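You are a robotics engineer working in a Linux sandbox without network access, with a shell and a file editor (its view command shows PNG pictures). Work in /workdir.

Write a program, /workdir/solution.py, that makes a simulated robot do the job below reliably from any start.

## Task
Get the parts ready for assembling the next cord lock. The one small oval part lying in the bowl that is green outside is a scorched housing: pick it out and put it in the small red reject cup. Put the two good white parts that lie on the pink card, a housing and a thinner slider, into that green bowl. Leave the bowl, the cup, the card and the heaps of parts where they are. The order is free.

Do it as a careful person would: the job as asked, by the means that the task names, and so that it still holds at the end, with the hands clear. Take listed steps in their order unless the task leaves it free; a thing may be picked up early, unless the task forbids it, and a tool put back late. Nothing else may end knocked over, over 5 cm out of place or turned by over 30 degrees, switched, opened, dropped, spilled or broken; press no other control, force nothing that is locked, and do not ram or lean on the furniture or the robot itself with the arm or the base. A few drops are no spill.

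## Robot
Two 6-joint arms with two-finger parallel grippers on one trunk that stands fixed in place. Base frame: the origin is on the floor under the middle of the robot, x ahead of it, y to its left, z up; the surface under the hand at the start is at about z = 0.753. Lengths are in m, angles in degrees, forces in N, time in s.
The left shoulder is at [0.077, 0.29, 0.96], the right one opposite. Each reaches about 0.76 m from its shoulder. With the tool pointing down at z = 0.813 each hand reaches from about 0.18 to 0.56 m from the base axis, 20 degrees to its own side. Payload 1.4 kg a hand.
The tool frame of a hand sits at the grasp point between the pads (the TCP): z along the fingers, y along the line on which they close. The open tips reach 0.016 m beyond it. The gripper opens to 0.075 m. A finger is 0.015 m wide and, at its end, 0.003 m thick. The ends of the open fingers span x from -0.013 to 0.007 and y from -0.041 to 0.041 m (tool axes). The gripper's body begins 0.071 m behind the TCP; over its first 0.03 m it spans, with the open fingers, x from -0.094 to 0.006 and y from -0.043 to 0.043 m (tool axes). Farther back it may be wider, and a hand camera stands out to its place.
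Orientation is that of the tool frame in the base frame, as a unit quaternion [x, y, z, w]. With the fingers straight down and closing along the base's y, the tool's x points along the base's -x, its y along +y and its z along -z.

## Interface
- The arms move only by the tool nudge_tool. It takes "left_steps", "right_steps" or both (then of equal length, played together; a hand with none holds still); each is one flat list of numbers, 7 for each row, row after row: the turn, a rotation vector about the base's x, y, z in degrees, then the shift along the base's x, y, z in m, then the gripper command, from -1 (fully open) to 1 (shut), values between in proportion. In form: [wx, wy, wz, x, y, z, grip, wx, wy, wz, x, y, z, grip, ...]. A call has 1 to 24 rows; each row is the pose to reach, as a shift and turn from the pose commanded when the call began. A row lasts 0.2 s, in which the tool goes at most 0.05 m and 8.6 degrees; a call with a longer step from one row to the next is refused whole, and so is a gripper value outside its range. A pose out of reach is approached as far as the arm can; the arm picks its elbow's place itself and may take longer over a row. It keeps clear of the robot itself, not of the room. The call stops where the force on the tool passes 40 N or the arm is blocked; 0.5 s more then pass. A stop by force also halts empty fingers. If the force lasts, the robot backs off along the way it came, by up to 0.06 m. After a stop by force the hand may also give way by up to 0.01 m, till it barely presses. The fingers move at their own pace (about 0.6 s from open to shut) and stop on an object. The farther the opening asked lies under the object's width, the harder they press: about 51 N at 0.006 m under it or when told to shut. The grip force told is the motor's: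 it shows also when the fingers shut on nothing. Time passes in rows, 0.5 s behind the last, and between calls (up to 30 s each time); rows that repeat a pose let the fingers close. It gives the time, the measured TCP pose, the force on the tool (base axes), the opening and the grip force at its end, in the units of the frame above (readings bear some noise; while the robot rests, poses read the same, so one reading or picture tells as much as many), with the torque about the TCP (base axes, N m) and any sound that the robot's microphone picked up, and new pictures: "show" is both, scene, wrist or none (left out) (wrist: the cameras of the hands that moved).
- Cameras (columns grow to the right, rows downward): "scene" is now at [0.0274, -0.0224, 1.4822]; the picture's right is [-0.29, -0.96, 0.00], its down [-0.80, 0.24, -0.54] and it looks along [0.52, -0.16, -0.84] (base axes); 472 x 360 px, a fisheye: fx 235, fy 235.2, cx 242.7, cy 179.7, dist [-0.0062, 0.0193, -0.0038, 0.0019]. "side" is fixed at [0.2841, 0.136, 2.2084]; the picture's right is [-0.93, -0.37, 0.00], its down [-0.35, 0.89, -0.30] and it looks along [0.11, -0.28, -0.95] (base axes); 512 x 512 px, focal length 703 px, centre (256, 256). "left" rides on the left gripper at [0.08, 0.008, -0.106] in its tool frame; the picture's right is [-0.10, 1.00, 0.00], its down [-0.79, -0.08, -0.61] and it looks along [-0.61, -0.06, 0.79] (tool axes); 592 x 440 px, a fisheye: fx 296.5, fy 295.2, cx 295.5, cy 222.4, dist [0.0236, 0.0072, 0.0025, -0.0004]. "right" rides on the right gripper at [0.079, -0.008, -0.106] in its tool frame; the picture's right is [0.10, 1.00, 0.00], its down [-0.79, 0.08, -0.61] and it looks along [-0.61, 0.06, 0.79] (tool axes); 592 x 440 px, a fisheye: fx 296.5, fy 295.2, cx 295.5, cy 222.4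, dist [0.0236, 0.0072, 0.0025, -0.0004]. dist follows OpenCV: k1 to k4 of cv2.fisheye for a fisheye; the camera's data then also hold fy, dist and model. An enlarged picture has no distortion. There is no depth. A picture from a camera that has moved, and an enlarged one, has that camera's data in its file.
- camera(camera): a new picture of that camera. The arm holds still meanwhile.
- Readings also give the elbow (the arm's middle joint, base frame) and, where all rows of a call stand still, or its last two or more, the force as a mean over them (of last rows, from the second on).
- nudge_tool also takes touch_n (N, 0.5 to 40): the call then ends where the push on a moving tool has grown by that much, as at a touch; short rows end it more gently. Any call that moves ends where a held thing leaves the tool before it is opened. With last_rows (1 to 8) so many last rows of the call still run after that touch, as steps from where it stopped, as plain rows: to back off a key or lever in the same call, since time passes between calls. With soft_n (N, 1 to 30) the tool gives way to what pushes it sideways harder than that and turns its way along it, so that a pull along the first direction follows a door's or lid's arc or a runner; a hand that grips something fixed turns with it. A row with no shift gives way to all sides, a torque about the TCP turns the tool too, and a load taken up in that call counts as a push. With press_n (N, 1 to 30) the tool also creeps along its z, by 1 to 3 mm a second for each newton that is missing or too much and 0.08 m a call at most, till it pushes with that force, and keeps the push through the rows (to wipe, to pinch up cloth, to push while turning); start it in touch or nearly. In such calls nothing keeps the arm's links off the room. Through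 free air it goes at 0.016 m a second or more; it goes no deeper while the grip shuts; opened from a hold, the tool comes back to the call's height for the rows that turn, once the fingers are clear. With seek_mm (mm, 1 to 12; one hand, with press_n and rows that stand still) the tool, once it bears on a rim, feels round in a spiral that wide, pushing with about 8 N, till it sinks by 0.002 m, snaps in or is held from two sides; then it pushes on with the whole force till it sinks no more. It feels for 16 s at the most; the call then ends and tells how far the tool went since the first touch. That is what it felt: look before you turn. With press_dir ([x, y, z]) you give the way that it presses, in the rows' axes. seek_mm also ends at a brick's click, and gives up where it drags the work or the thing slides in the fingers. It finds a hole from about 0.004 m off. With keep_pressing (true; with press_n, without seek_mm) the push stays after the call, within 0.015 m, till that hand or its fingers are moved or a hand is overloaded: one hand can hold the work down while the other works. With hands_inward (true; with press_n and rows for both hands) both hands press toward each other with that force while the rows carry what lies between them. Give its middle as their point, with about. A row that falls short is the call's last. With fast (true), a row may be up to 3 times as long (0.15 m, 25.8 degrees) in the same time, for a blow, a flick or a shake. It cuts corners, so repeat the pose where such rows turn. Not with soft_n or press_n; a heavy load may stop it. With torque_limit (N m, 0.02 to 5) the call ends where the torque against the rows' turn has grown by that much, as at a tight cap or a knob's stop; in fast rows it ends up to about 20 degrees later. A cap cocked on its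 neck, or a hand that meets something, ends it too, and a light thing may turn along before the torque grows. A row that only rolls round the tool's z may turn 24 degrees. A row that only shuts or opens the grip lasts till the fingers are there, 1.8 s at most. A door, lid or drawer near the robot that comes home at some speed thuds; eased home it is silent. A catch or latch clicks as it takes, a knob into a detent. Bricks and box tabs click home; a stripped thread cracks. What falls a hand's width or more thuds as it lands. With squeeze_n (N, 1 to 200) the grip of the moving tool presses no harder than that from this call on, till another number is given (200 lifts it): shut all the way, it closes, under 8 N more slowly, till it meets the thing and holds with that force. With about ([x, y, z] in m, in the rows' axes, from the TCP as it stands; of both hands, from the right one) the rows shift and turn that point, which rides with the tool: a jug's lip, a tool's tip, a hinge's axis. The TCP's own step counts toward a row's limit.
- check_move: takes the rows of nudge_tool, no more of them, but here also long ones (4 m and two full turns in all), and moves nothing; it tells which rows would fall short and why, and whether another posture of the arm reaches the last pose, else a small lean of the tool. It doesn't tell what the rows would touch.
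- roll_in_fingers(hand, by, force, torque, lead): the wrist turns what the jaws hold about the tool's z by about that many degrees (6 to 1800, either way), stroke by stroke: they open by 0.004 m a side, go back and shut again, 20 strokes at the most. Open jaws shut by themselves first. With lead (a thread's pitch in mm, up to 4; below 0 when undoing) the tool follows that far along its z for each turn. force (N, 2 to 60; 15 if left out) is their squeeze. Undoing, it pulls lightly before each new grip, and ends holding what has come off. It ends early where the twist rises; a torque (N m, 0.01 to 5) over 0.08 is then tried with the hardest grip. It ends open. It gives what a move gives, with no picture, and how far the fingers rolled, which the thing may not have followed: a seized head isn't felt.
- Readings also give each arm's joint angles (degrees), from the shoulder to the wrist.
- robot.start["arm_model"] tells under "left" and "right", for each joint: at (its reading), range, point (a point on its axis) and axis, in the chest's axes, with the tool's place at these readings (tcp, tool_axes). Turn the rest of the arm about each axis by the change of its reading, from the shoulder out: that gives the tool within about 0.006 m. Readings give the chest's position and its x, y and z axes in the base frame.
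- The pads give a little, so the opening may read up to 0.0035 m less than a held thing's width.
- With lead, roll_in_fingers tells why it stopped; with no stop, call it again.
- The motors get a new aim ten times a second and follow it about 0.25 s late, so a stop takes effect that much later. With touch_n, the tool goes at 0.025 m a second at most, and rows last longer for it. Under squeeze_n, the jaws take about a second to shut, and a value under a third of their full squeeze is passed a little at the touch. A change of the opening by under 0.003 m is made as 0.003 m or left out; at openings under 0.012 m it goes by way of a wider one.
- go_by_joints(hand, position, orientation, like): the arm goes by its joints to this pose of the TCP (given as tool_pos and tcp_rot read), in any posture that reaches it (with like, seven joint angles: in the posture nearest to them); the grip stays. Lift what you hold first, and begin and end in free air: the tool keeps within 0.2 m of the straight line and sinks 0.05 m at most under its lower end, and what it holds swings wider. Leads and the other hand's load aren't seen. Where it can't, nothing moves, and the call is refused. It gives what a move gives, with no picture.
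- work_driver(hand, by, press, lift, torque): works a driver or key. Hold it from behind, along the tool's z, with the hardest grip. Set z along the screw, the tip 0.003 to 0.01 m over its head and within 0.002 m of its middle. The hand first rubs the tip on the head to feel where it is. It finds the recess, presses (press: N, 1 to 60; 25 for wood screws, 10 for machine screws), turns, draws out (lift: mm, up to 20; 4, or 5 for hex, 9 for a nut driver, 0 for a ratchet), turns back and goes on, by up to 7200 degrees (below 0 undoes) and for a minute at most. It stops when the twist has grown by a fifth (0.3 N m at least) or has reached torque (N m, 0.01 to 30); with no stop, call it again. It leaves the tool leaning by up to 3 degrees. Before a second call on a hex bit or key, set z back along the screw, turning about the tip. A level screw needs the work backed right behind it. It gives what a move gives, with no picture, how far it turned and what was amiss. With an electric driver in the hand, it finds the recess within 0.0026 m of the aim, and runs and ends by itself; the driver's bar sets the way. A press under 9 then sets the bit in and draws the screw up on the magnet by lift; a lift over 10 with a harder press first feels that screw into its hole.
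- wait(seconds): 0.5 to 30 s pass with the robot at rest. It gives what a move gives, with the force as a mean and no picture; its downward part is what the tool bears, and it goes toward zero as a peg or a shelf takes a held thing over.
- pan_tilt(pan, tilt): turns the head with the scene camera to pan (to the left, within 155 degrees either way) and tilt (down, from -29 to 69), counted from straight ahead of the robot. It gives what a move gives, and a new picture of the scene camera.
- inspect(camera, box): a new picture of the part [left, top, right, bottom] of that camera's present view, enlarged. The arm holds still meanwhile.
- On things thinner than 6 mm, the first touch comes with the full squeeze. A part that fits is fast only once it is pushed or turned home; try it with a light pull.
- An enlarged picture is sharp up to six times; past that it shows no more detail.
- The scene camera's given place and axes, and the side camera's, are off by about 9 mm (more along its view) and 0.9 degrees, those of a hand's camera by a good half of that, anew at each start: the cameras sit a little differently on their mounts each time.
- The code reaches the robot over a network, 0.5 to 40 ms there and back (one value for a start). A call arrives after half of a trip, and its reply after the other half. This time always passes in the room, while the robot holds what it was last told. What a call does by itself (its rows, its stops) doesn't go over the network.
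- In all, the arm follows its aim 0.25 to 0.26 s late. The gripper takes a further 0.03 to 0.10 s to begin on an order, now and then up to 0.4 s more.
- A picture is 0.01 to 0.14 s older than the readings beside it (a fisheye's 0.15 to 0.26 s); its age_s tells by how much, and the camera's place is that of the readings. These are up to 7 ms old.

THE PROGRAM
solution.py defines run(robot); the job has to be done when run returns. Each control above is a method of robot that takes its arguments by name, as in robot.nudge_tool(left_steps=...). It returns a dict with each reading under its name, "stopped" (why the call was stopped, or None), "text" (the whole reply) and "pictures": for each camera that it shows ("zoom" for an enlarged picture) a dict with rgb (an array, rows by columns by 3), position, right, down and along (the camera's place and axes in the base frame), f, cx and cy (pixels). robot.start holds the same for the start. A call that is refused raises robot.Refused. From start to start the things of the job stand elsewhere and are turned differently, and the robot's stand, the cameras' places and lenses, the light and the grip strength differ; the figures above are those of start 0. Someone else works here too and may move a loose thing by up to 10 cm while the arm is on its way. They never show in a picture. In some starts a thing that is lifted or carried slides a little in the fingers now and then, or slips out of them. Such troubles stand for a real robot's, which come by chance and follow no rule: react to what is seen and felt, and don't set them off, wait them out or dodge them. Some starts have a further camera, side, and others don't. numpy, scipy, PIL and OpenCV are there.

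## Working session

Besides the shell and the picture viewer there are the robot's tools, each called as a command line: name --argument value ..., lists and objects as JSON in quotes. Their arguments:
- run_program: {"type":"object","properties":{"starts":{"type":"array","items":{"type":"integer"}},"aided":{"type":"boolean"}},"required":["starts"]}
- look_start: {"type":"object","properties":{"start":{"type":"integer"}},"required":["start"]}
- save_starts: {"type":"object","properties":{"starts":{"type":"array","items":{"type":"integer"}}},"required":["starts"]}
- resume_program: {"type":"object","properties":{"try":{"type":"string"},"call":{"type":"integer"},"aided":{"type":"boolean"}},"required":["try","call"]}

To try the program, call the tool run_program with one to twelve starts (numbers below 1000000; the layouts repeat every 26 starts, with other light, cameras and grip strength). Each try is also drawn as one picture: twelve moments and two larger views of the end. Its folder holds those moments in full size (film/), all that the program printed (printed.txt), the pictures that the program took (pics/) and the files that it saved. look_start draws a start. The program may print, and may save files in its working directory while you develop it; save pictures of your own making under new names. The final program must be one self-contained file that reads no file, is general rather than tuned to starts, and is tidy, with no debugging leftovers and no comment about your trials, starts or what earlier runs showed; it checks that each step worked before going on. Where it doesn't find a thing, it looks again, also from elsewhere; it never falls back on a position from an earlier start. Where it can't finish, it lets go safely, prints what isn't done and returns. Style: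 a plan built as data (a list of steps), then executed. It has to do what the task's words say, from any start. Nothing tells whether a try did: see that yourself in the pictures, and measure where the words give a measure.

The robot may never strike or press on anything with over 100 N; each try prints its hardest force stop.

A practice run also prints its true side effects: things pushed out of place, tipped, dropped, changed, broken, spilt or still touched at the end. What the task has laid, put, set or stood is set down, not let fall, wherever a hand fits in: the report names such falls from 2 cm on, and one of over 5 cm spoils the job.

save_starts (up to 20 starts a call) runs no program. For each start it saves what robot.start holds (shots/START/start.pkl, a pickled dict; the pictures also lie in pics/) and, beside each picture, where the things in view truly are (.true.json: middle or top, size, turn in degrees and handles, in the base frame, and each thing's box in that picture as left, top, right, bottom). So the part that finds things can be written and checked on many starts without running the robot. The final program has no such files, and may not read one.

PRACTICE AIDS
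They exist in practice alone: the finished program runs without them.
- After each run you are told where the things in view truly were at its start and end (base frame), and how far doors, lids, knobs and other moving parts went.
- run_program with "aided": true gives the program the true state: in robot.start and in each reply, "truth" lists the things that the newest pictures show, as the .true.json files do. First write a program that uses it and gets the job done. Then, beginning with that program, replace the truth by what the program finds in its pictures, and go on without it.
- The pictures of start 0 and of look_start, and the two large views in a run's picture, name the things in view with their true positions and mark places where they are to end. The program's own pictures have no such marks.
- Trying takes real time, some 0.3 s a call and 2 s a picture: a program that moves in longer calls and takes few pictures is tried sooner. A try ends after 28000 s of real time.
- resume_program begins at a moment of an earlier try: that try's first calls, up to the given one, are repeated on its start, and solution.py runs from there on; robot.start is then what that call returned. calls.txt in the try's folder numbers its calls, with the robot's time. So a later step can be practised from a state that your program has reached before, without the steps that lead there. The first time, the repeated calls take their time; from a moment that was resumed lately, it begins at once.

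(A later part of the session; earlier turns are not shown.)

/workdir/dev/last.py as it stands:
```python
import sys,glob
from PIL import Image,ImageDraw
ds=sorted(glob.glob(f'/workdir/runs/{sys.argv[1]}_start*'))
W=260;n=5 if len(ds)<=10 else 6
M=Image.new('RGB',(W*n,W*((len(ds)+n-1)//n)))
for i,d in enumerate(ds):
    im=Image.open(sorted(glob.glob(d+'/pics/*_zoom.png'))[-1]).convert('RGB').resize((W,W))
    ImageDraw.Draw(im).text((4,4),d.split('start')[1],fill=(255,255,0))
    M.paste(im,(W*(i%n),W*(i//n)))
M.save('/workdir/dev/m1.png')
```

run_program --starts '[338,339,340,341,342,343,344,345,346,347,348,349]'

```text
start 338: the program ran to its end; ended at 211 s after 189 calls; force stops 0; side effects: none; picture: runs/052_start338/film.png
truly, at the start (base frame, m): scorched cord lock housing middle [0.43, 0.05, 0.761], turned 90.0 degrees; reject cup middle [0.309, -0.125, 0.768], turned 66.0 degrees; cord lock housing middle [0.53, -0.06, 0.754], turned 90.0 degrees; weighing bowl middle [0.43, 0.05, 0.775], turned 90.0 degrees; cord lock slider middle [0.531, -0.1, 0.753], turned 90.0 degrees; cord lock housing middle [0.77, -0.613, 0.768], turned 10.0 degrees; cord lock housing middle [0.744, -0.606, 0.766], turned -152.0 degrees; cord lock housing middle [0.736, -0.595, 0.76], turned -102.0 degrees; cord lock housing middle [0.77, -0.577, 0.763], turned 168.0 degrees; cord lock housing middle [0.774, -0.608, 0.76], turned -83.0 degrees; cord lock housing middle [0.759, -0.589, 0.769], turned 123.0 degrees; cord lock housing middle [0.783, -0.588, 0.767], turned 174.0 degrees; cord lock housing middle [0.742, -0.579, 0.765], turned 139.0 degrees; cord lock housing middle [0.712, -0.607, 0.759], turned -32.0 degrees; cord lock housing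 middle [0.764, -0.565, 0.77], turned 23.0 degrees; cord lock housing middle [0.752, -0.536, 0.757], turned -139.0 degrees
truly, at the end (base frame, m): scorched cord lock housing middle [0.296, -0.125, 0.761], turned 2.0 degrees; reject cup middle [0.309, -0.127, 0.768], turned 66.0 degrees; cord lock housing middle [0.44, 0.054, 0.761], turned 84.0 degrees; weighing bowl middle [0.43, 0.05, 0.775], turned 90.0 degrees; cord lock slider middle [0.418, 0.05, 0.76], turned 99.0 degrees; cord lock housing middle [0.77, -0.613, 0.768], turned 10.0 degrees; cord lock housing middle [0.744, -0.606, 0.766], turned -152.0 degrees; cord lock housing middle [0.736, -0.595, 0.76], turned -102.0 degrees; cord lock housing middle [0.77, -0.577, 0.763], turned 168.0 degrees; cord lock housing middle [0.774, -0.608, 0.76], turned -83.0 degrees; cord lock housing middle [0.759, -0.589, 0.769], turned 123.0 degrees; cord lock housing middle [0.783, -0.588, 0.767], turned 174.0 degrees; cord lock housing middle [0.742, -0.579, 0.765], turned 139.0 degrees; cord lock housing middle [0.712, -0.607, 0.759], turned -32.0 degrees; cord lock housing middle [0.764, -0.565, 0.77], turned 23.0 degrees; cord lock housing middle [0.752, -0.536, 0.757], turned -139.0 degrees
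Done.

start 339: the program ran to its end; ended at 340 s after 304 calls; force stops 0; side effects: none; picture: runs/052_start339/film.png
truly, at the start (base frame, m): scorched cord lock housing middle [0.43, 0.1, 0.761], turned 90.0 degrees; reject cup middle [0.397, -0.163, 0.768], turned -167.0 degrees; cord lock housing middle [0.53, -0.01, 0.754], turned 90.0 degrees; weighing bowl middle [0.43, 0.1, 0.775], turned 90.0 degrees; cord lock slider middle [0.531, -0.05, 0.753], turned 90.0 degrees; cord lock housing middle [0.77, -0.563, 0.768], turned 10.0 degrees; cord lock housing middle [0.745, -0.556, 0.766], turned -152.0 degrees; cord lock housing middle [0.77, -0.527, 0.763], turned 168.0 degrees; cord lock housing middle [0.759, -0.538, 0.769], turned 123.0 degrees; cord lock housing middle [0.783, -0.538, 0.767], turned 174.0 degrees; cord lock housing middle [0.742, -0.529, 0.765], turned 139.0 degrees; cord lock housing middle [0.712, -0.556, 0.759], turned -32.0 degrees; cord lock housing middle [0.731, -0.576, 0.766], turned -59.0 degrees; cord lock housing middle [0.764, -0.515, 0.77], turned 23.0 degrees; cord lock housing middle [0.752, -0.486, 0.757], turned -139.0 degrees; cord lock housing middle [0.742, -0.507, 0.76], turned 6.0 degrees
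truly, at the end (base frame, m): scorched cord lock housing middle [0.399, -0.178, 0.761], turned 90.0 degrees; reject cup middle [0.397, -0.163, 0.768], turned -167.0 degrees; cord lock housing middle [0.423, 0.108, 0.761], turned 92.0 degrees; weighing bowl middle [0.43, 0.1, 0.775], turned 90.0 degrees; cord lock slider middle [0.446, 0.102, 0.76], turned 85.0 degrees; cord lock housing middle [0.77, -0.563, 0.768], turned 10.0 degrees; cord lock housing middle [0.745, -0.556, 0.766], turned -152.0 degrees; cord lock housing middle [0.77, -0.527, 0.763], turned 168.0 degrees; cord lock housing middle [0.759, -0.538, 0.769], turned 123.0 degrees; cord lock housing middle [0.783, -0.538, 0.767], turned 174.0 degrees; cord lock housing middle [0.742, -0.529, 0.765], turned 139.0 degrees; cord lock housing middle [0.712, -0.556, 0.759], turned -32.0 degrees; cord lock housing middle [0.731, -0.576, 0.766], turned -59.0 degrees; cord lock housing middle [0.764, -0.515, 0.77], turned 23.0 degrees; cord lock housing middle [0.752, -0.486, 0.757], turned -139.0 degrees; cord lock housing middle [0.742, -0.507, 0.76], turned 6.0 degrees
Done.

start 340: the program ran to its end; ended at 234 s after 214 calls; force stops 0; side effects: none; picture: runs/052_start340/film.png
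truly, at the start (base frame, m): scorched cord lock housing middle [0.43, 0.05, 0.761], turned 90.0 degrees; reject cup middle [0.333, -0.137, 0.768], turned -126.0 degrees; cord lock housing middle [0.53, -0.06, 0.754], turned 90.0 degrees; weighing bowl middle [0.43, 0.05, 0.775], turned 90.0 degrees; cord lock slider middle [0.531, -0.1, 0.753], turned 90.0 degrees; cord lock housing middle [0.77, -0.613, 0.768], turned 10.0 degrees; cord lock housing middle [0.745, -0.606, 0.766], turned -152.0 degrees; cord lock housing middle [0.77, -0.577, 0.763], turned 168.0 degrees; cord lock housing middle [0.775, -0.608, 0.76], turned -83.0 degrees; cord lock housing middle [0.759, -0.588, 0.769], turned 123.0 degrees; cord lock housing middle [0.783, -0.588, 0.767], turned 174.0 degrees; cord lock housing middle [0.742, -0.579, 0.765], turned 139.0 degrees; cord lock housing middle [0.712, -0.606, 0.759], turned -32.0 degrees; cord lock housing middle [0.764, -0.565, 0.77], turned 23.0 degrees; cord lock housing middle [0.752, -0.536, 0.757], turned -139.0 degrees; cord lock housing middle [0.742, -0.557, 0.76], turned 6.0 degrees
truly, at the end (base frame, m): scorched cord lock housing middle [0.344, -0.152, 0.761], turned 117.0 degrees; reject cup middle [0.333, -0.137, 0.768], turned -126.0 degrees; cord lock housing middle [0.438, 0.051, 0.761], turned 84.0 degrees; weighing bowl middle [0.43, 0.05, 0.775], turned 90.0 degrees; cord lock slider middle [0.417, 0.051, 0.76], turned 84.0 degrees; cord lock housing middle [0.77, -0.613, 0.768], turned 10.0 degrees; cord lock housing middle [0.745, -0.606, 0.766], turned -152.0 degrees; cord lock housing middle [0.77, -0.577, 0.763], turned 168.0 degrees; cord lock housing middle [0.775, -0.608, 0.76], turned -83.0 degrees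; cord lock housing middle [0.759, -0.588, 0.769], turned 123.0 degrees; cord lock housing middle [0.783, -0.588, 0.767], turned 174.0 degrees; cord lock housing middle [0.742, -0.579, 0.765], turned 139.0 degrees; cord lock housing middle [0.712, -0.606, 0.759], turned -32.0 degrees; cord lock housing middle [0.764, -0.565, 0.77], turned 23.0 degrees; cord lock housing middle [0.752, -0.536, 0.757], turned -139.0 degrees; cord lock housing middle [0.742, -0.557, 0.76], turned 6.0 degrees
Done.

start 341: the program ran to its end; ended at 232 s after 216 calls; force stops 0; side effects: none; picture: runs/052_start341/film.png
truly, at the start (base frame, m): scorched cord lock housing middle [0.43, 0.05, 0.761], turned 90.0 degrees; reject cup middle [0.425, -0.214, 0.768], turned -155.0 degrees; cord lock housing middle [0.53, -0.06, 0.754], turned 90.0 degrees; weighing bowl middle [0.43, 0.05, 0.775], turned 90.0 degrees; cord lock slider middle [0.531, -0.1, 0.753], turned 90.0 degrees; cord lock housing middle [0.77, -0.613, 0.768], turned 10.0 degrees; cord lock housing middle [0.744, -0.606, 0.766], turned -152.0 degrees; cord lock housing middle [0.77, -0.577, 0.763], turned 168.0 degrees; cord lock housing middle [0.759, -0.589, 0.769], turned 123.0 degrees; cord lock housing middle [0.783, -0.588, 0.767], turned 174.0 degrees; cord lock housing middle [0.742, -0.579, 0.765], turned 139.0 degrees; cord lock housing middle [0.712, -0.607, 0.759], turned -32.0 degrees; cord lock housing middle [0.731, -0.627, 0.766], turned -59.0 degrees; cord lock housing middle [0.764, -0.565, 0.77], turned 23.0 degrees; cord lock housing middle [0.752, -0.536, 0.757], turned -139.0 degrees; cord lock housing middle [0.741, -0.557, 0.76], turned 6.0 degrees
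truly, at the end (base frame, m): scorched cord lock housing middle [0.429, -0.231, 0.761], turned 104.0 degrees; reject cup middle [0.423, -0.215, 0.768], turned -156.0 degrees; cord lock housing middle [0.423, 0.056, 0.761], turned 81.0 degrees; weighing bowl middle [0.43, 0.05, 0.775], turned 90.0 degrees; cord lock slider middle [0.447, 0.051, 0.76], turned 79.0 degrees; cord lock housing middle [0.77, -0.613, 0.768], turned 10.0 degrees; cord lock housing middle [0.744, -0.606, 0.766], turned -152.0 degrees; cord lock housing middle [0.77, -0.577, 0.763], turned 168.0 degrees; cord lock housing middle [0.759, -0.589, 0.769], turned 123.0 degrees; cord lock housing middle [0.783, -0.588, 0.767], turned 174.0 degrees; cord lock housing middle [0.742, -0.579, 0.765], turned 139.0 degrees; cord lock housing middle [0.712, -0.607, 0.759], turned -32.0 degrees; cord lock housing middle [0.731, -0.627, 0.766], turned -59.0 degrees; cord lock housing middle [0.764, -0.565, 0.77], turned 23.0 degrees; cord lock housing middle [0.752, -0.536, 0.757], turned -139.0 degrees; cord lock housing middle [0.741, -0.557, 0.76], turned 6.0 degrees
Done.

start 342: the program ran to its end; ended at 227 s after 214 calls; force stops 0; side effects: none; picture: runs/052_start342/film.png
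truly, at the start (base frame, m): scorched cord lock housing middle [0.38, 0.05, 0.761], turned 90.0 degrees; reject cup middle [0.33, -0.107, 0.768], turned -3.0 degrees; cord lock housing middle [0.48, -0.06, 0.754], turned 90.0 degrees; weighing bowl middle [0.38, 0.05, 0.775], turned 90.0 degrees; cord lock slider middle [0.481, -0.1, 0.753], turned 90.0 degrees; cord lock housing middle [0.72, -0.613, 0.768], turned 10.0 degrees; cord lock housing middle [0.694, -0.606, 0.766], turned -152.0 degrees; cord lock housing middle [0.72, -0.577, 0.763], turned 168.0 degrees; cord lock housing middle [0.709, -0.589, 0.769], turned 123.0 degrees; cord lock housing middle [0.733, -0.588, 0.767], turned 174.0 degrees; cord lock housing middle [0.692, -0.579, 0.765], turned 139.0 degrees; cord lock housing middle [0.662, -0.607, 0.759], turned -32.0 degrees; cord lock housing middle [0.681, -0.627, 0.766], turned -59.0 degrees; cord lock housing middle [0.714, -0.565, 0.77], turned 23.0 degrees; cord lock housing middle [0.702, -0.536, 0.757], turned -139.0 degrees; cord lock housing middle [0.691, -0.557, 0.76], turned 6.0 degrees
truly, at the end (base frame, m): scorched cord lock housing middle [0.326, -0.094, 0.761], turned -55.0 degrees; reject cup middle [0.33, -0.107, 0.768], turned -3.0 degrees; cord lock housing middle [0.387, 0.042, 0.761], turned 89.0 degrees; weighing bowl middle [0.38, 0.05, 0.775], turned 90.0 degrees; cord lock slider middle [0.368, 0.051, 0.76], turned 92.0 degrees; cord lock housing middle [0.72, -0.613, 0.768], turned 10.0 degrees; cord lock housing middle [0.694, -0.606, 0.766], turned -152.0 degrees; cord lock housing middle [0.72, -0.577, 0.763], turned 168.0 degrees; cord lock housing middle [0.709, -0.589, 0.769], turned 123.0 degrees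; cord lock housing middle [0.733, -0.588, 0.767], turned 174.0 degrees; cord lock housing middle [0.692, -0.579, 0.765], turned 139.0 degrees; cord lock housing middle [0.662, -0.607, 0.759], turned -32.0 degrees; cord lock housing middle [0.681, -0.627, 0.766], turned -59.0 degrees; cord lock housing middle [0.714, -0.565, 0.77], turned 23.0 degrees; cord lock housing middle [0.702, -0.536, 0.757], turned -139.0 degrees; cord lock housing middle [0.691, -0.557, 0.76], turned 6.0 degrees
Done.

start 343: the program ran to its end; ended at 212 s after 187 calls; force stops 0; side effects: none; picture: runs/052_start343/film.png
truly, at the start (base frame, m): scorched cord lock housing middle [0.38, 0.1, 0.761], turned 90.0 degrees; reject cup middle [0.31, -0.154, 0.768], turned 54.0 degrees; cord lock housing middle [0.48, -0.01, 0.754], turned 90.0 degrees; weighing bowl middle [0.38, 0.1, 0.775], turned 90.0 degrees; cord lock slider middle [0.481, -0.05, 0.753], turned 90.0 degrees; cord lock housing middle [0.72, -0.563, 0.768], turned 10.0 degrees; cord lock housing middle [0.695, -0.556, 0.766], turned -152.0 degrees; cord lock housing middle [0.72, -0.527, 0.763], turned 168.0 degrees; cord lock housing middle [0.725, -0.558, 0.76], turned -83.0 degrees; cord lock housing middle [0.709, -0.538, 0.769], turned 123.0 degrees; cord lock housing middle [0.733, -0.538, 0.767], turned 174.0 degrees; cord lock housing middle [0.692, -0.529, 0.765], turned 139.0 degrees; cord lock housing middle [0.662, -0.556, 0.759], turned -32.0 degrees; cord lock housing middle [0.681, -0.576, 0.766], turned -59.0 degrees; cord lock housing middle [0.714, -0.515, 0.77], turned 23.0 degrees; cord lock housing middle [0.702, -0.486, 0.757], turned -139.0 degrees
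truly, at the end (base frame, m): scorched cord lock housing middle [0.296, -0.152, 0.761], turned -12.0 degrees; reject cup middle [0.31, -0.155, 0.768], turned 54.0 degrees; cord lock housing middle [0.386, 0.099, 0.761], turned 84.0 degrees; weighing bowl middle [0.38, 0.1, 0.775], turned 90.0 degrees; cord lock slider middle [0.365, 0.104, 0.76], turned 79.0 degrees; cord lock housing middle [0.72, -0.563, 0.768], turned 10.0 degrees; cord lock housing middle [0.695, -0.556, 0.766], turned -152.0 degrees; cord lock housing middle [0.72, -0.527, 0.763], turned 168.0 degrees; cord lock housing middle [0.725, -0.558, 0.76], turned -83.0 degrees; cord lock housing middle [0.709, -0.538, 0.769], turned 123.0 degrees; cord lock housing middle [0.733, -0.538, 0.767], turned 174.0 degrees; cord lock housing middle [0.692, -0.529, 0.765], turned 139.0 degrees; cord lock housing middle [0.662, -0.556, 0.759], turned -32.0 degrees; cord lock housing middle [0.714, -0.515, 0.77], turned 23.0 degrees; cord lock housing middle [0.702, -0.486, 0.757], turned -139.0 degrees; cord lock housing middle [0.692, -0.507, 0.76], turned 6.0 degrees
Done.

start 344: the program ran to its end; ended at 229 s after 207 calls; force stops 0; side effects: none; picture: runs/052_start344/film.png
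truly, at the start (base frame, m): scorched cord lock housing middle [0.38, 0.0, 0.761], turned 90.0 degrees; reject cup middle [0.376, -0.176, 0.768], turned 123.0 degrees; cord lock housing middle [0.48, -0.11, 0.754], turned 90.0 degrees; weighing bowl middle [0.38, 0.0, 0.775], turned 90.0 degrees; cord lock slider middle [0.481, -0.15, 0.753], turned 90.0 degrees; cord lock housing middle [0.72, -0.663, 0.768], turned 10.0 degrees; cord lock housing middle [0.694, -0.656, 0.766], turned -152.0 degrees; cord lock housing middle [0.72, -0.627, 0.763], turned 168.0 degrees; cord lock housing middle [0.724, -0.658, 0.76], turned -83.0 degrees; cord lock housing middle [0.705, -0.649, 0.76], turned 92.0 degrees; cord lock housing middle [0.709, -0.639, 0.769], turned 123.0 degrees; cord lock housing middle [0.733, -0.638, 0.767], turned 174.0 degrees; cord lock housing middle [0.692, -0.629, 0.765], turned 139.0 degrees; cord lock housing middle [0.662, -0.657, 0.759], turned -32.0 degrees; cord lock housing middle [0.681, -0.677, 0.766], turned -59.0 degrees; cord lock housing middle [0.714, -0.615, 0.77], turned 23.0 degrees
truly, at the end (base frame, m): scorched cord lock housing middle [0.369, -0.186, 0.761], turned 43.0 degrees; reject cup middle [0.376, -0.178, 0.768], turned 124.0 degrees; cord lock housing middle [0.384, -0.005, 0.761], turned 87.0 degrees; weighing bowl middle [0.38, 0.0, 0.775], turned 90.0 degrees; cord lock slider middle [0.37, 0.0, 0.763], turned 94.0 degrees; cord lock housing middle [0.72, -0.663, 0.768], turned 10.0 degrees; cord lock housing middle [0.694, -0.656, 0.766], turned -152.0 degrees; cord lock housing middle [0.72, -0.627, 0.763], turned 168.0 degrees; cord lock housing middle [0.724, -0.658, 0.76], turned -83.0 degrees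; cord lock housing middle [0.705, -0.649, 0.76], turned 92.0 degrees; cord lock housing middle [0.709, -0.639, 0.769], turned 123.0 degrees; cord lock housing middle [0.733, -0.638, 0.767], turned 174.0 degrees; cord lock housing middle [0.692, -0.629, 0.765], turned 139.0 degrees; cord lock housing middle [0.662, -0.657, 0.759], turned -32.0 degrees; cord lock housing middle [0.681, -0.677, 0.766], turned -59.0 degrees; cord lock housing middle [0.714, -0.615, 0.77], turned 23.0 degrees
Done.

start 345: the program ran to its end; ended at 212 s after 194 calls; force stops 0; side effects: none; picture: runs/052_start345/film.png
truly, at the start (base frame, m): scorched cord lock housing middle [0.48, 0.0, 0.761], turned 90.0 degrees; reject cup middle [0.436, -0.176, 0.768], turned -92.0 degrees; cord lock housing middle [0.58, -0.11, 0.754], turned 90.0 degrees; weighing bowl middle [0.48, 0.0, 0.775], turned 90.0 degrees; cord lock slider middle [0.581, -0.15, 0.753], turned 90.0 degrees; cord lock housing middle [0.82, -0.663, 0.768], turned 10.0 degrees; cord lock housing middle [0.795, -0.656, 0.766], turned -152.0 degrees; cord lock housing middle [0.787, -0.645, 0.76], turned -102.0 degrees; cord lock housing middle [0.82, -0.627, 0.763], turned 168.0 degrees; cord lock housing middle [0.809, -0.638, 0.769], turned 123.0 degrees; cord lock housing middle [0.833, -0.638, 0.767], turned 174.0 degrees; cord lock housing middle [0.792, -0.629, 0.765], turned 139.0 degrees; cord lock housing middle [0.762, -0.656, 0.759], turned -32.0 degrees; cord lock housing middle [0.781, -0.676, 0.766], turned -59.0 degrees; cord lock housing middle [0.814, -0.615, 0.77], turned 23.0 degrees; cord lock housing middle [0.802, -0.586, 0.757], turned -139.0 degrees
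truly, at the end (base frame, m): scorched cord lock housing middle [0.452, -0.171, 0.761], turned 19.0 degrees; reject cup middle [0.436, -0.176, 0.768], turned -92.0 degrees; cord lock housing middle [0.471, 0.0, 0.761], turned 98.0 degrees; weighing bowl middle [0.48, 0.0, 0.775], turned 90.0 degrees; cord lock slider middle [0.497, 0.003, 0.76], turned 89.0 degrees; cord lock housing middle [0.82, -0.663, 0.768], turned 10.0 degrees; cord lock housing middle [0.795, -0.656, 0.766], turned -152.0 degrees; cord lock housing middle [0.787, -0.645, 0.76], turned -102.0 degrees; cord lock housing middle [0.82, -0.627, 0.763], turned 168.0 degrees; cord lock housing middle [0.809, -0.638, 0.769], turned 123.0 degrees; cord lock housing middle [0.833, -0.638, 0.767], turned 174.0 degrees; cord lock housing middle [0.792, -0.629, 0.765], turned 139.0 degrees; cord lock housing middle [0.762, -0.656, 0.759], turned -32.0 degrees; cord lock housing middle [0.781, -0.676, 0.766], turned -59.0 degrees; cord lock housing middle [0.814, -0.615, 0.77], turned 23.0 degrees; cord lock housing middle [0.792, -0.607, 0.76], turned 6.0 degrees
Done.

start 346: the program ran to its end; ended at 218 s after 197 calls; force stops 0; side effects: none; picture: runs/052_start346/film.png
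truly, at the start (base frame, m): scorched cord lock housing middle [0.43, 0.0, 0.761], turned 90.0 degrees; reject cup middle [0.467, -0.279, 0.768], turned 28.0 degrees; cord lock housing middle [0.53, -0.11, 0.754], turned 90.0 degrees; weighing bowl middle [0.43, 0.0, 0.775], turned 90.0 degrees; cord lock slider middle [0.531, -0.15, 0.753], turned 90.0 degrees; cord lock housing middle [0.77, -0.663, 0.768], turned 10.0 degrees; cord lock housing middle [0.744, -0.656, 0.766], turned -152.0 degrees; cord lock housing middle [0.736, -0.645, 0.76], turned -102.0 degrees; cord lock housing middle [0.77, -0.627, 0.763], turned 168.0 degrees; cord lock housing middle [0.759, -0.639, 0.769], turned 123.0 degrees; cord lock housing middle [0.783, -0.638, 0.767], turned 174.0 degrees; cord lock housing middle [0.742, -0.629, 0.765], turned 139.0 degrees; cord lock housing middle [0.712, -0.657, 0.759], turned -32.0 degrees; cord lock housing middle [0.731, -0.677, 0.766], turned -59.0 degrees; cord lock housing middle [0.764, -0.615, 0.77], turned 23.0 degrees; cord lock housing middle [0.752, -0.586, 0.757], turned -139.0 degrees
truly, at the end (base frame, m): scorched cord lock housing middle [0.456, -0.269, 0.761], turned -49.0 degrees; reject cup middle [0.467, -0.279, 0.768], turned 28.0 degrees; cord lock housing middle [0.439, -0.002, 0.761], turned -140.0 degrees; weighing bowl middle [0.43, 0.0, 0.775], turned 90.0 degrees; cord lock slider middle [0.414, 0.002, 0.76], turned 84.0 degrees; cord lock housing middle [0.77, -0.663, 0.768], turned 10.0 degrees; cord lock housing middle [0.744, -0.656, 0.766], turned -152.0 degrees; cord lock housing middle [0.736, -0.645, 0.76], turned -102.0 degrees; cord lock housing middle [0.77, -0.627, 0.763], turned 168.0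 degrees; cord lock housing middle [0.759, -0.639, 0.769], turned 123.0 degrees; cord lock housing middle [0.783, -0.638, 0.767], turned 174.0 degrees; cord lock housing middle [0.742, -0.629, 0.765], turned 139.0 degrees; cord lock housing middle [0.712, -0.657, 0.759], turned -32.0 degrees; cord lock housing middle [0.731, -0.677, 0.766], turned -59.0 degrees; cord lock housing middle [0.764, -0.615, 0.77], turned 23.0 degrees; cord lock housing middle [0.752, -0.586, 0.757], turned -139.0 degrees
Done.

start 347: the program ran to its end; ended at 214 s after 189 calls; force stops 0; side effects: none; picture: runs/052_start347/film.png
truly, at the start (base frame, m): scorched cord lock housing middle [0.38, 0.1, 0.761], turned 90.0 degrees; reject cup middle [0.265, -0.17, 0.768], turned 101.0 degrees; cord lock housing middle [0.48, -0.01, 0.754], turned 90.0 degrees; weighing bowl middle [0.38, 0.1, 0.775], turned 90.0 degrees; cord lock slider middle [0.481, -0.05, 0.753], turned 90.0 degrees; cord lock housing middle [0.72, -0.563, 0.768], turned 10.0 degrees; cord lock housing middle [0.695, -0.556, 0.766], turned -152.0 degrees; cord lock housing middle [0.72, -0.527, 0.763], turned 168.0 degrees; cord lock housing middle [0.709, -0.538, 0.769], turned 123.0 degrees; cord lock housing middle [0.733, -0.538, 0.767], turned 174.0 degrees; cord lock housing middle [0.692, -0.529, 0.765], turned 139.0 degrees; cord lock housing middle [0.662, -0.556, 0.759], turned -32.0 degrees; cord lock housing middle [0.681, -0.576, 0.766], turned -59.0 degrees; cord lock housing middle [0.714, -0.515, 0.77], turned 23.0 degrees; cord lock housing middle [0.702, -0.486, 0.757], turned -139.0 degrees; cord lock housing middle [0.692, -0.507, 0.76], turned 6.0 degrees
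truly, at the end (base frame, m): scorched cord lock housing middle [0.251, -0.182, 0.761], turned 26.0 degrees; reject cup middle [0.266, -0.172, 0.768], turned 102.0 degrees; cord lock housing middle [0.369, 0.099, 0.761], turned 80.0 degrees; weighing bowl middle [0.38, 0.1, 0.775], turned 90.0 degrees; cord lock slider middle [0.398, 0.104, 0.76], turned 105.0 degrees; cord lock housing middle [0.72, -0.563, 0.768], turned 10.0 degrees; cord lock housing middle [0.695, -0.556, 0.766], turned -152.0 degrees; cord lock housing middle [0.72, -0.527, 0.763], turned 168.0 degrees; cord lock housing middle [0.709, -0.538, 0.769], turned 123.0 degrees; cord lock housing middle [0.733, -0.538, 0.767], turned 174.0 degrees; cord lock housing middle [0.692, -0.529, 0.765], turned 139.0 degrees; cord lock housing middle [0.662, -0.556, 0.759], turned -32.0 degrees; cord lock housing middle [0.681, -0.576, 0.766], turned -59.0 degrees; cord lock housing middle [0.714, -0.515, 0.77], turned 23.0 degrees; cord lock housing middle [0.702, -0.486, 0.757], turned -139.0 degrees; cord lock housing middle [0.692, -0.507, 0.76], turned 6.0 degrees
Done.

start 348: the program ran to its end; ended at 314 s after 270 calls; force stops 0; side effects: none; picture: runs/052_start348/film.png
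truly, at the start (base frame, m): scorched cord lock housing middle [0.43, 0.1, 0.761], turned 90.0 degrees; reject cup middle [0.333, -0.08, 0.768], turned 110.0 degrees; cord lock housing middle [0.53, -0.01, 0.754], turned 90.0 degrees; weighing bowl middle [0.43, 0.1, 0.775], turned 90.0 degrees; cord lock slider middle [0.531, -0.05, 0.753], turned 90.0 degrees; cord lock housing middle [0.77, -0.563, 0.768], turned 10.0 degrees; cord lock housing middle [0.744, -0.556, 0.766], turned -152.0 degrees; cord lock housing middle [0.77, -0.527, 0.763], turned 168.0 degrees; cord lock housing middle [0.774, -0.558, 0.76], turned -83.0 degrees; cord lock housing middle [0.759, -0.539, 0.769], turned 123.0 degrees; cord lock housing middle [0.783, -0.538, 0.767], turned 174.0 degrees; cord lock housing middle [0.742, -0.529, 0.765], turned 139.0 degrees; cord lock housing middle [0.712, -0.557, 0.759], turned -32.0 degrees; cord lock housing middle [0.764, -0.515, 0.77], turned 23.0 degrees; cord lock housing middle [0.752, -0.486, 0.757], turned -139.0 degrees; cord lock housing middle [0.741, -0.507, 0.76], turned 6.0 degrees
truly, at the end (base frame, m): scorched cord lock housing middle [0.322, -0.083, 0.761], turned -166.0 degrees; reject cup middle [0.333, -0.08, 0.768], turned 110.0 degrees; cord lock housing middle [0.44, 0.1, 0.761], turned 78.0 degrees; weighing bowl middle [0.43, 0.1, 0.775], turned 90.0 degrees; cord lock slider middle [0.418, 0.1, 0.76], turned 93.0 degrees; cord lock housing middle [0.77, -0.563, 0.768], turned 10.0 degrees; cord lock housing middle [0.744, -0.556, 0.766], turned -152.0 degrees; cord lock housing middle [0.77, -0.527, 0.763], turned 168.0 degrees; cord lock housing middle [0.774, -0.558, 0.76], turned -83.0 degrees; cord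 lock housing middle [0.759, -0.539, 0.769], turned 123.0 degrees; cord lock housing middle [0.783, -0.538, 0.767], turned 174.0 degrees; cord lock housing middle [0.742, -0.529, 0.765], turned 139.0 degrees; cord lock housing middle [0.712, -0.557, 0.759], turned -32.0 degrees; cord lock housing middle [0.764, -0.515, 0.77], turned 23.0 degrees; cord lock housing middle [0.741, -0.507, 0.76], turned 6.0 degrees; cord lock housing middle [0.724, -0.564, 0.768], turned 114.0 degrees
Done.

start 349: the program ran to its end; ended at 297 s after 233 calls; force stops 0; side effects: none; picture: runs/052_start349/film.png
truly, at the start (base frame, m): scorched cord lock housing middle [0.53, 0.15, 0.761], turned 90.0 degrees; reject cup middle [0.442, -0.133, 0.768], turned 137.0 degrees; cord lock housing middle [0.63, 0.04, 0.754], turned 90.0 degrees; weighing bowl middle [0.53, 0.15, 0.775], turned 90.0 degrees; cord lock slider middle [0.631, 0.0, 0.753], turned 90.0 degrees; cord lock housing middle [0.87, -0.513, 0.768], turned 10.0 degrees; cord lock housing middle [0.845, -0.506, 0.766], turned -152.0 degrees; cord lock housing middle [0.87, -0.477, 0.763], turned 168.0 degrees; cord lock housing middle [0.859, -0.488, 0.769], turned 123.0 degrees; cord lock housing middle [0.883, -0.488, 0.767], turned 174.0 degrees; cord lock housing middle [0.842, -0.479, 0.765], turned 139.0 degrees; cord lock housing middle [0.812, -0.506, 0.759], turned -32.0 degrees; cord lock housing middle [0.864, -0.465, 0.77], turned 23.0 degrees; cord lock housing middle [0.842, -0.457, 0.76], turned 6.0 degrees; cord lock housing middle [0.825, -0.514, 0.768], turned 114.0 degrees; cord lock housing middle [0.859, -0.432, 0.763], turned -93.0 degrees
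truly, at the end (base frame, m): scorched cord lock housing middle [0.442, -0.153, 0.761], turned -92.0 degrees; reject cup middle [0.443, -0.133, 0.768], turned 138.0 degrees; cord lock housing middle [0.546, 0.151, 0.761], turned 86.0 degrees; weighing bowl middle [0.53, 0.15, 0.775], turned 90.0 degrees; cord lock slider middle [0.522, 0.153, 0.76], turned 93.0 degrees; cord lock housing middle [0.87, -0.513, 0.768], turned 10.0 degrees; cord lock housing middle [0.845, -0.506, 0.766], turned -152.0 degrees; cord lock housing middle [0.87, -0.477, 0.763], turned 168.0 degrees; cord lock housing middle [0.859, -0.488, 0.769], turned 123.0 degrees; cord lock housing middle [0.883, -0.488, 0.767], turned 174.0 degrees; cord lock housing middle [0.842, -0.479, 0.765], turned 139.0 degrees; cord lock housing middle [0.812, -0.506, 0.759], turned -32.0 degrees; cord lock housing middle [0.864, -0.465, 0.77], turned 23.0 degrees; cord lock housing middle [0.852, -0.436, 0.757], turned -139.0 degrees; cord lock housing middle [0.842, -0.457, 0.76], turned 6.0 degrees; cord lock housing middle [0.825, -0.514, 0.768], turned 114.0 degrees
Done.
```

```bash
cd /workdir && python dev/last.py 052
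```

```text
(no output)
```

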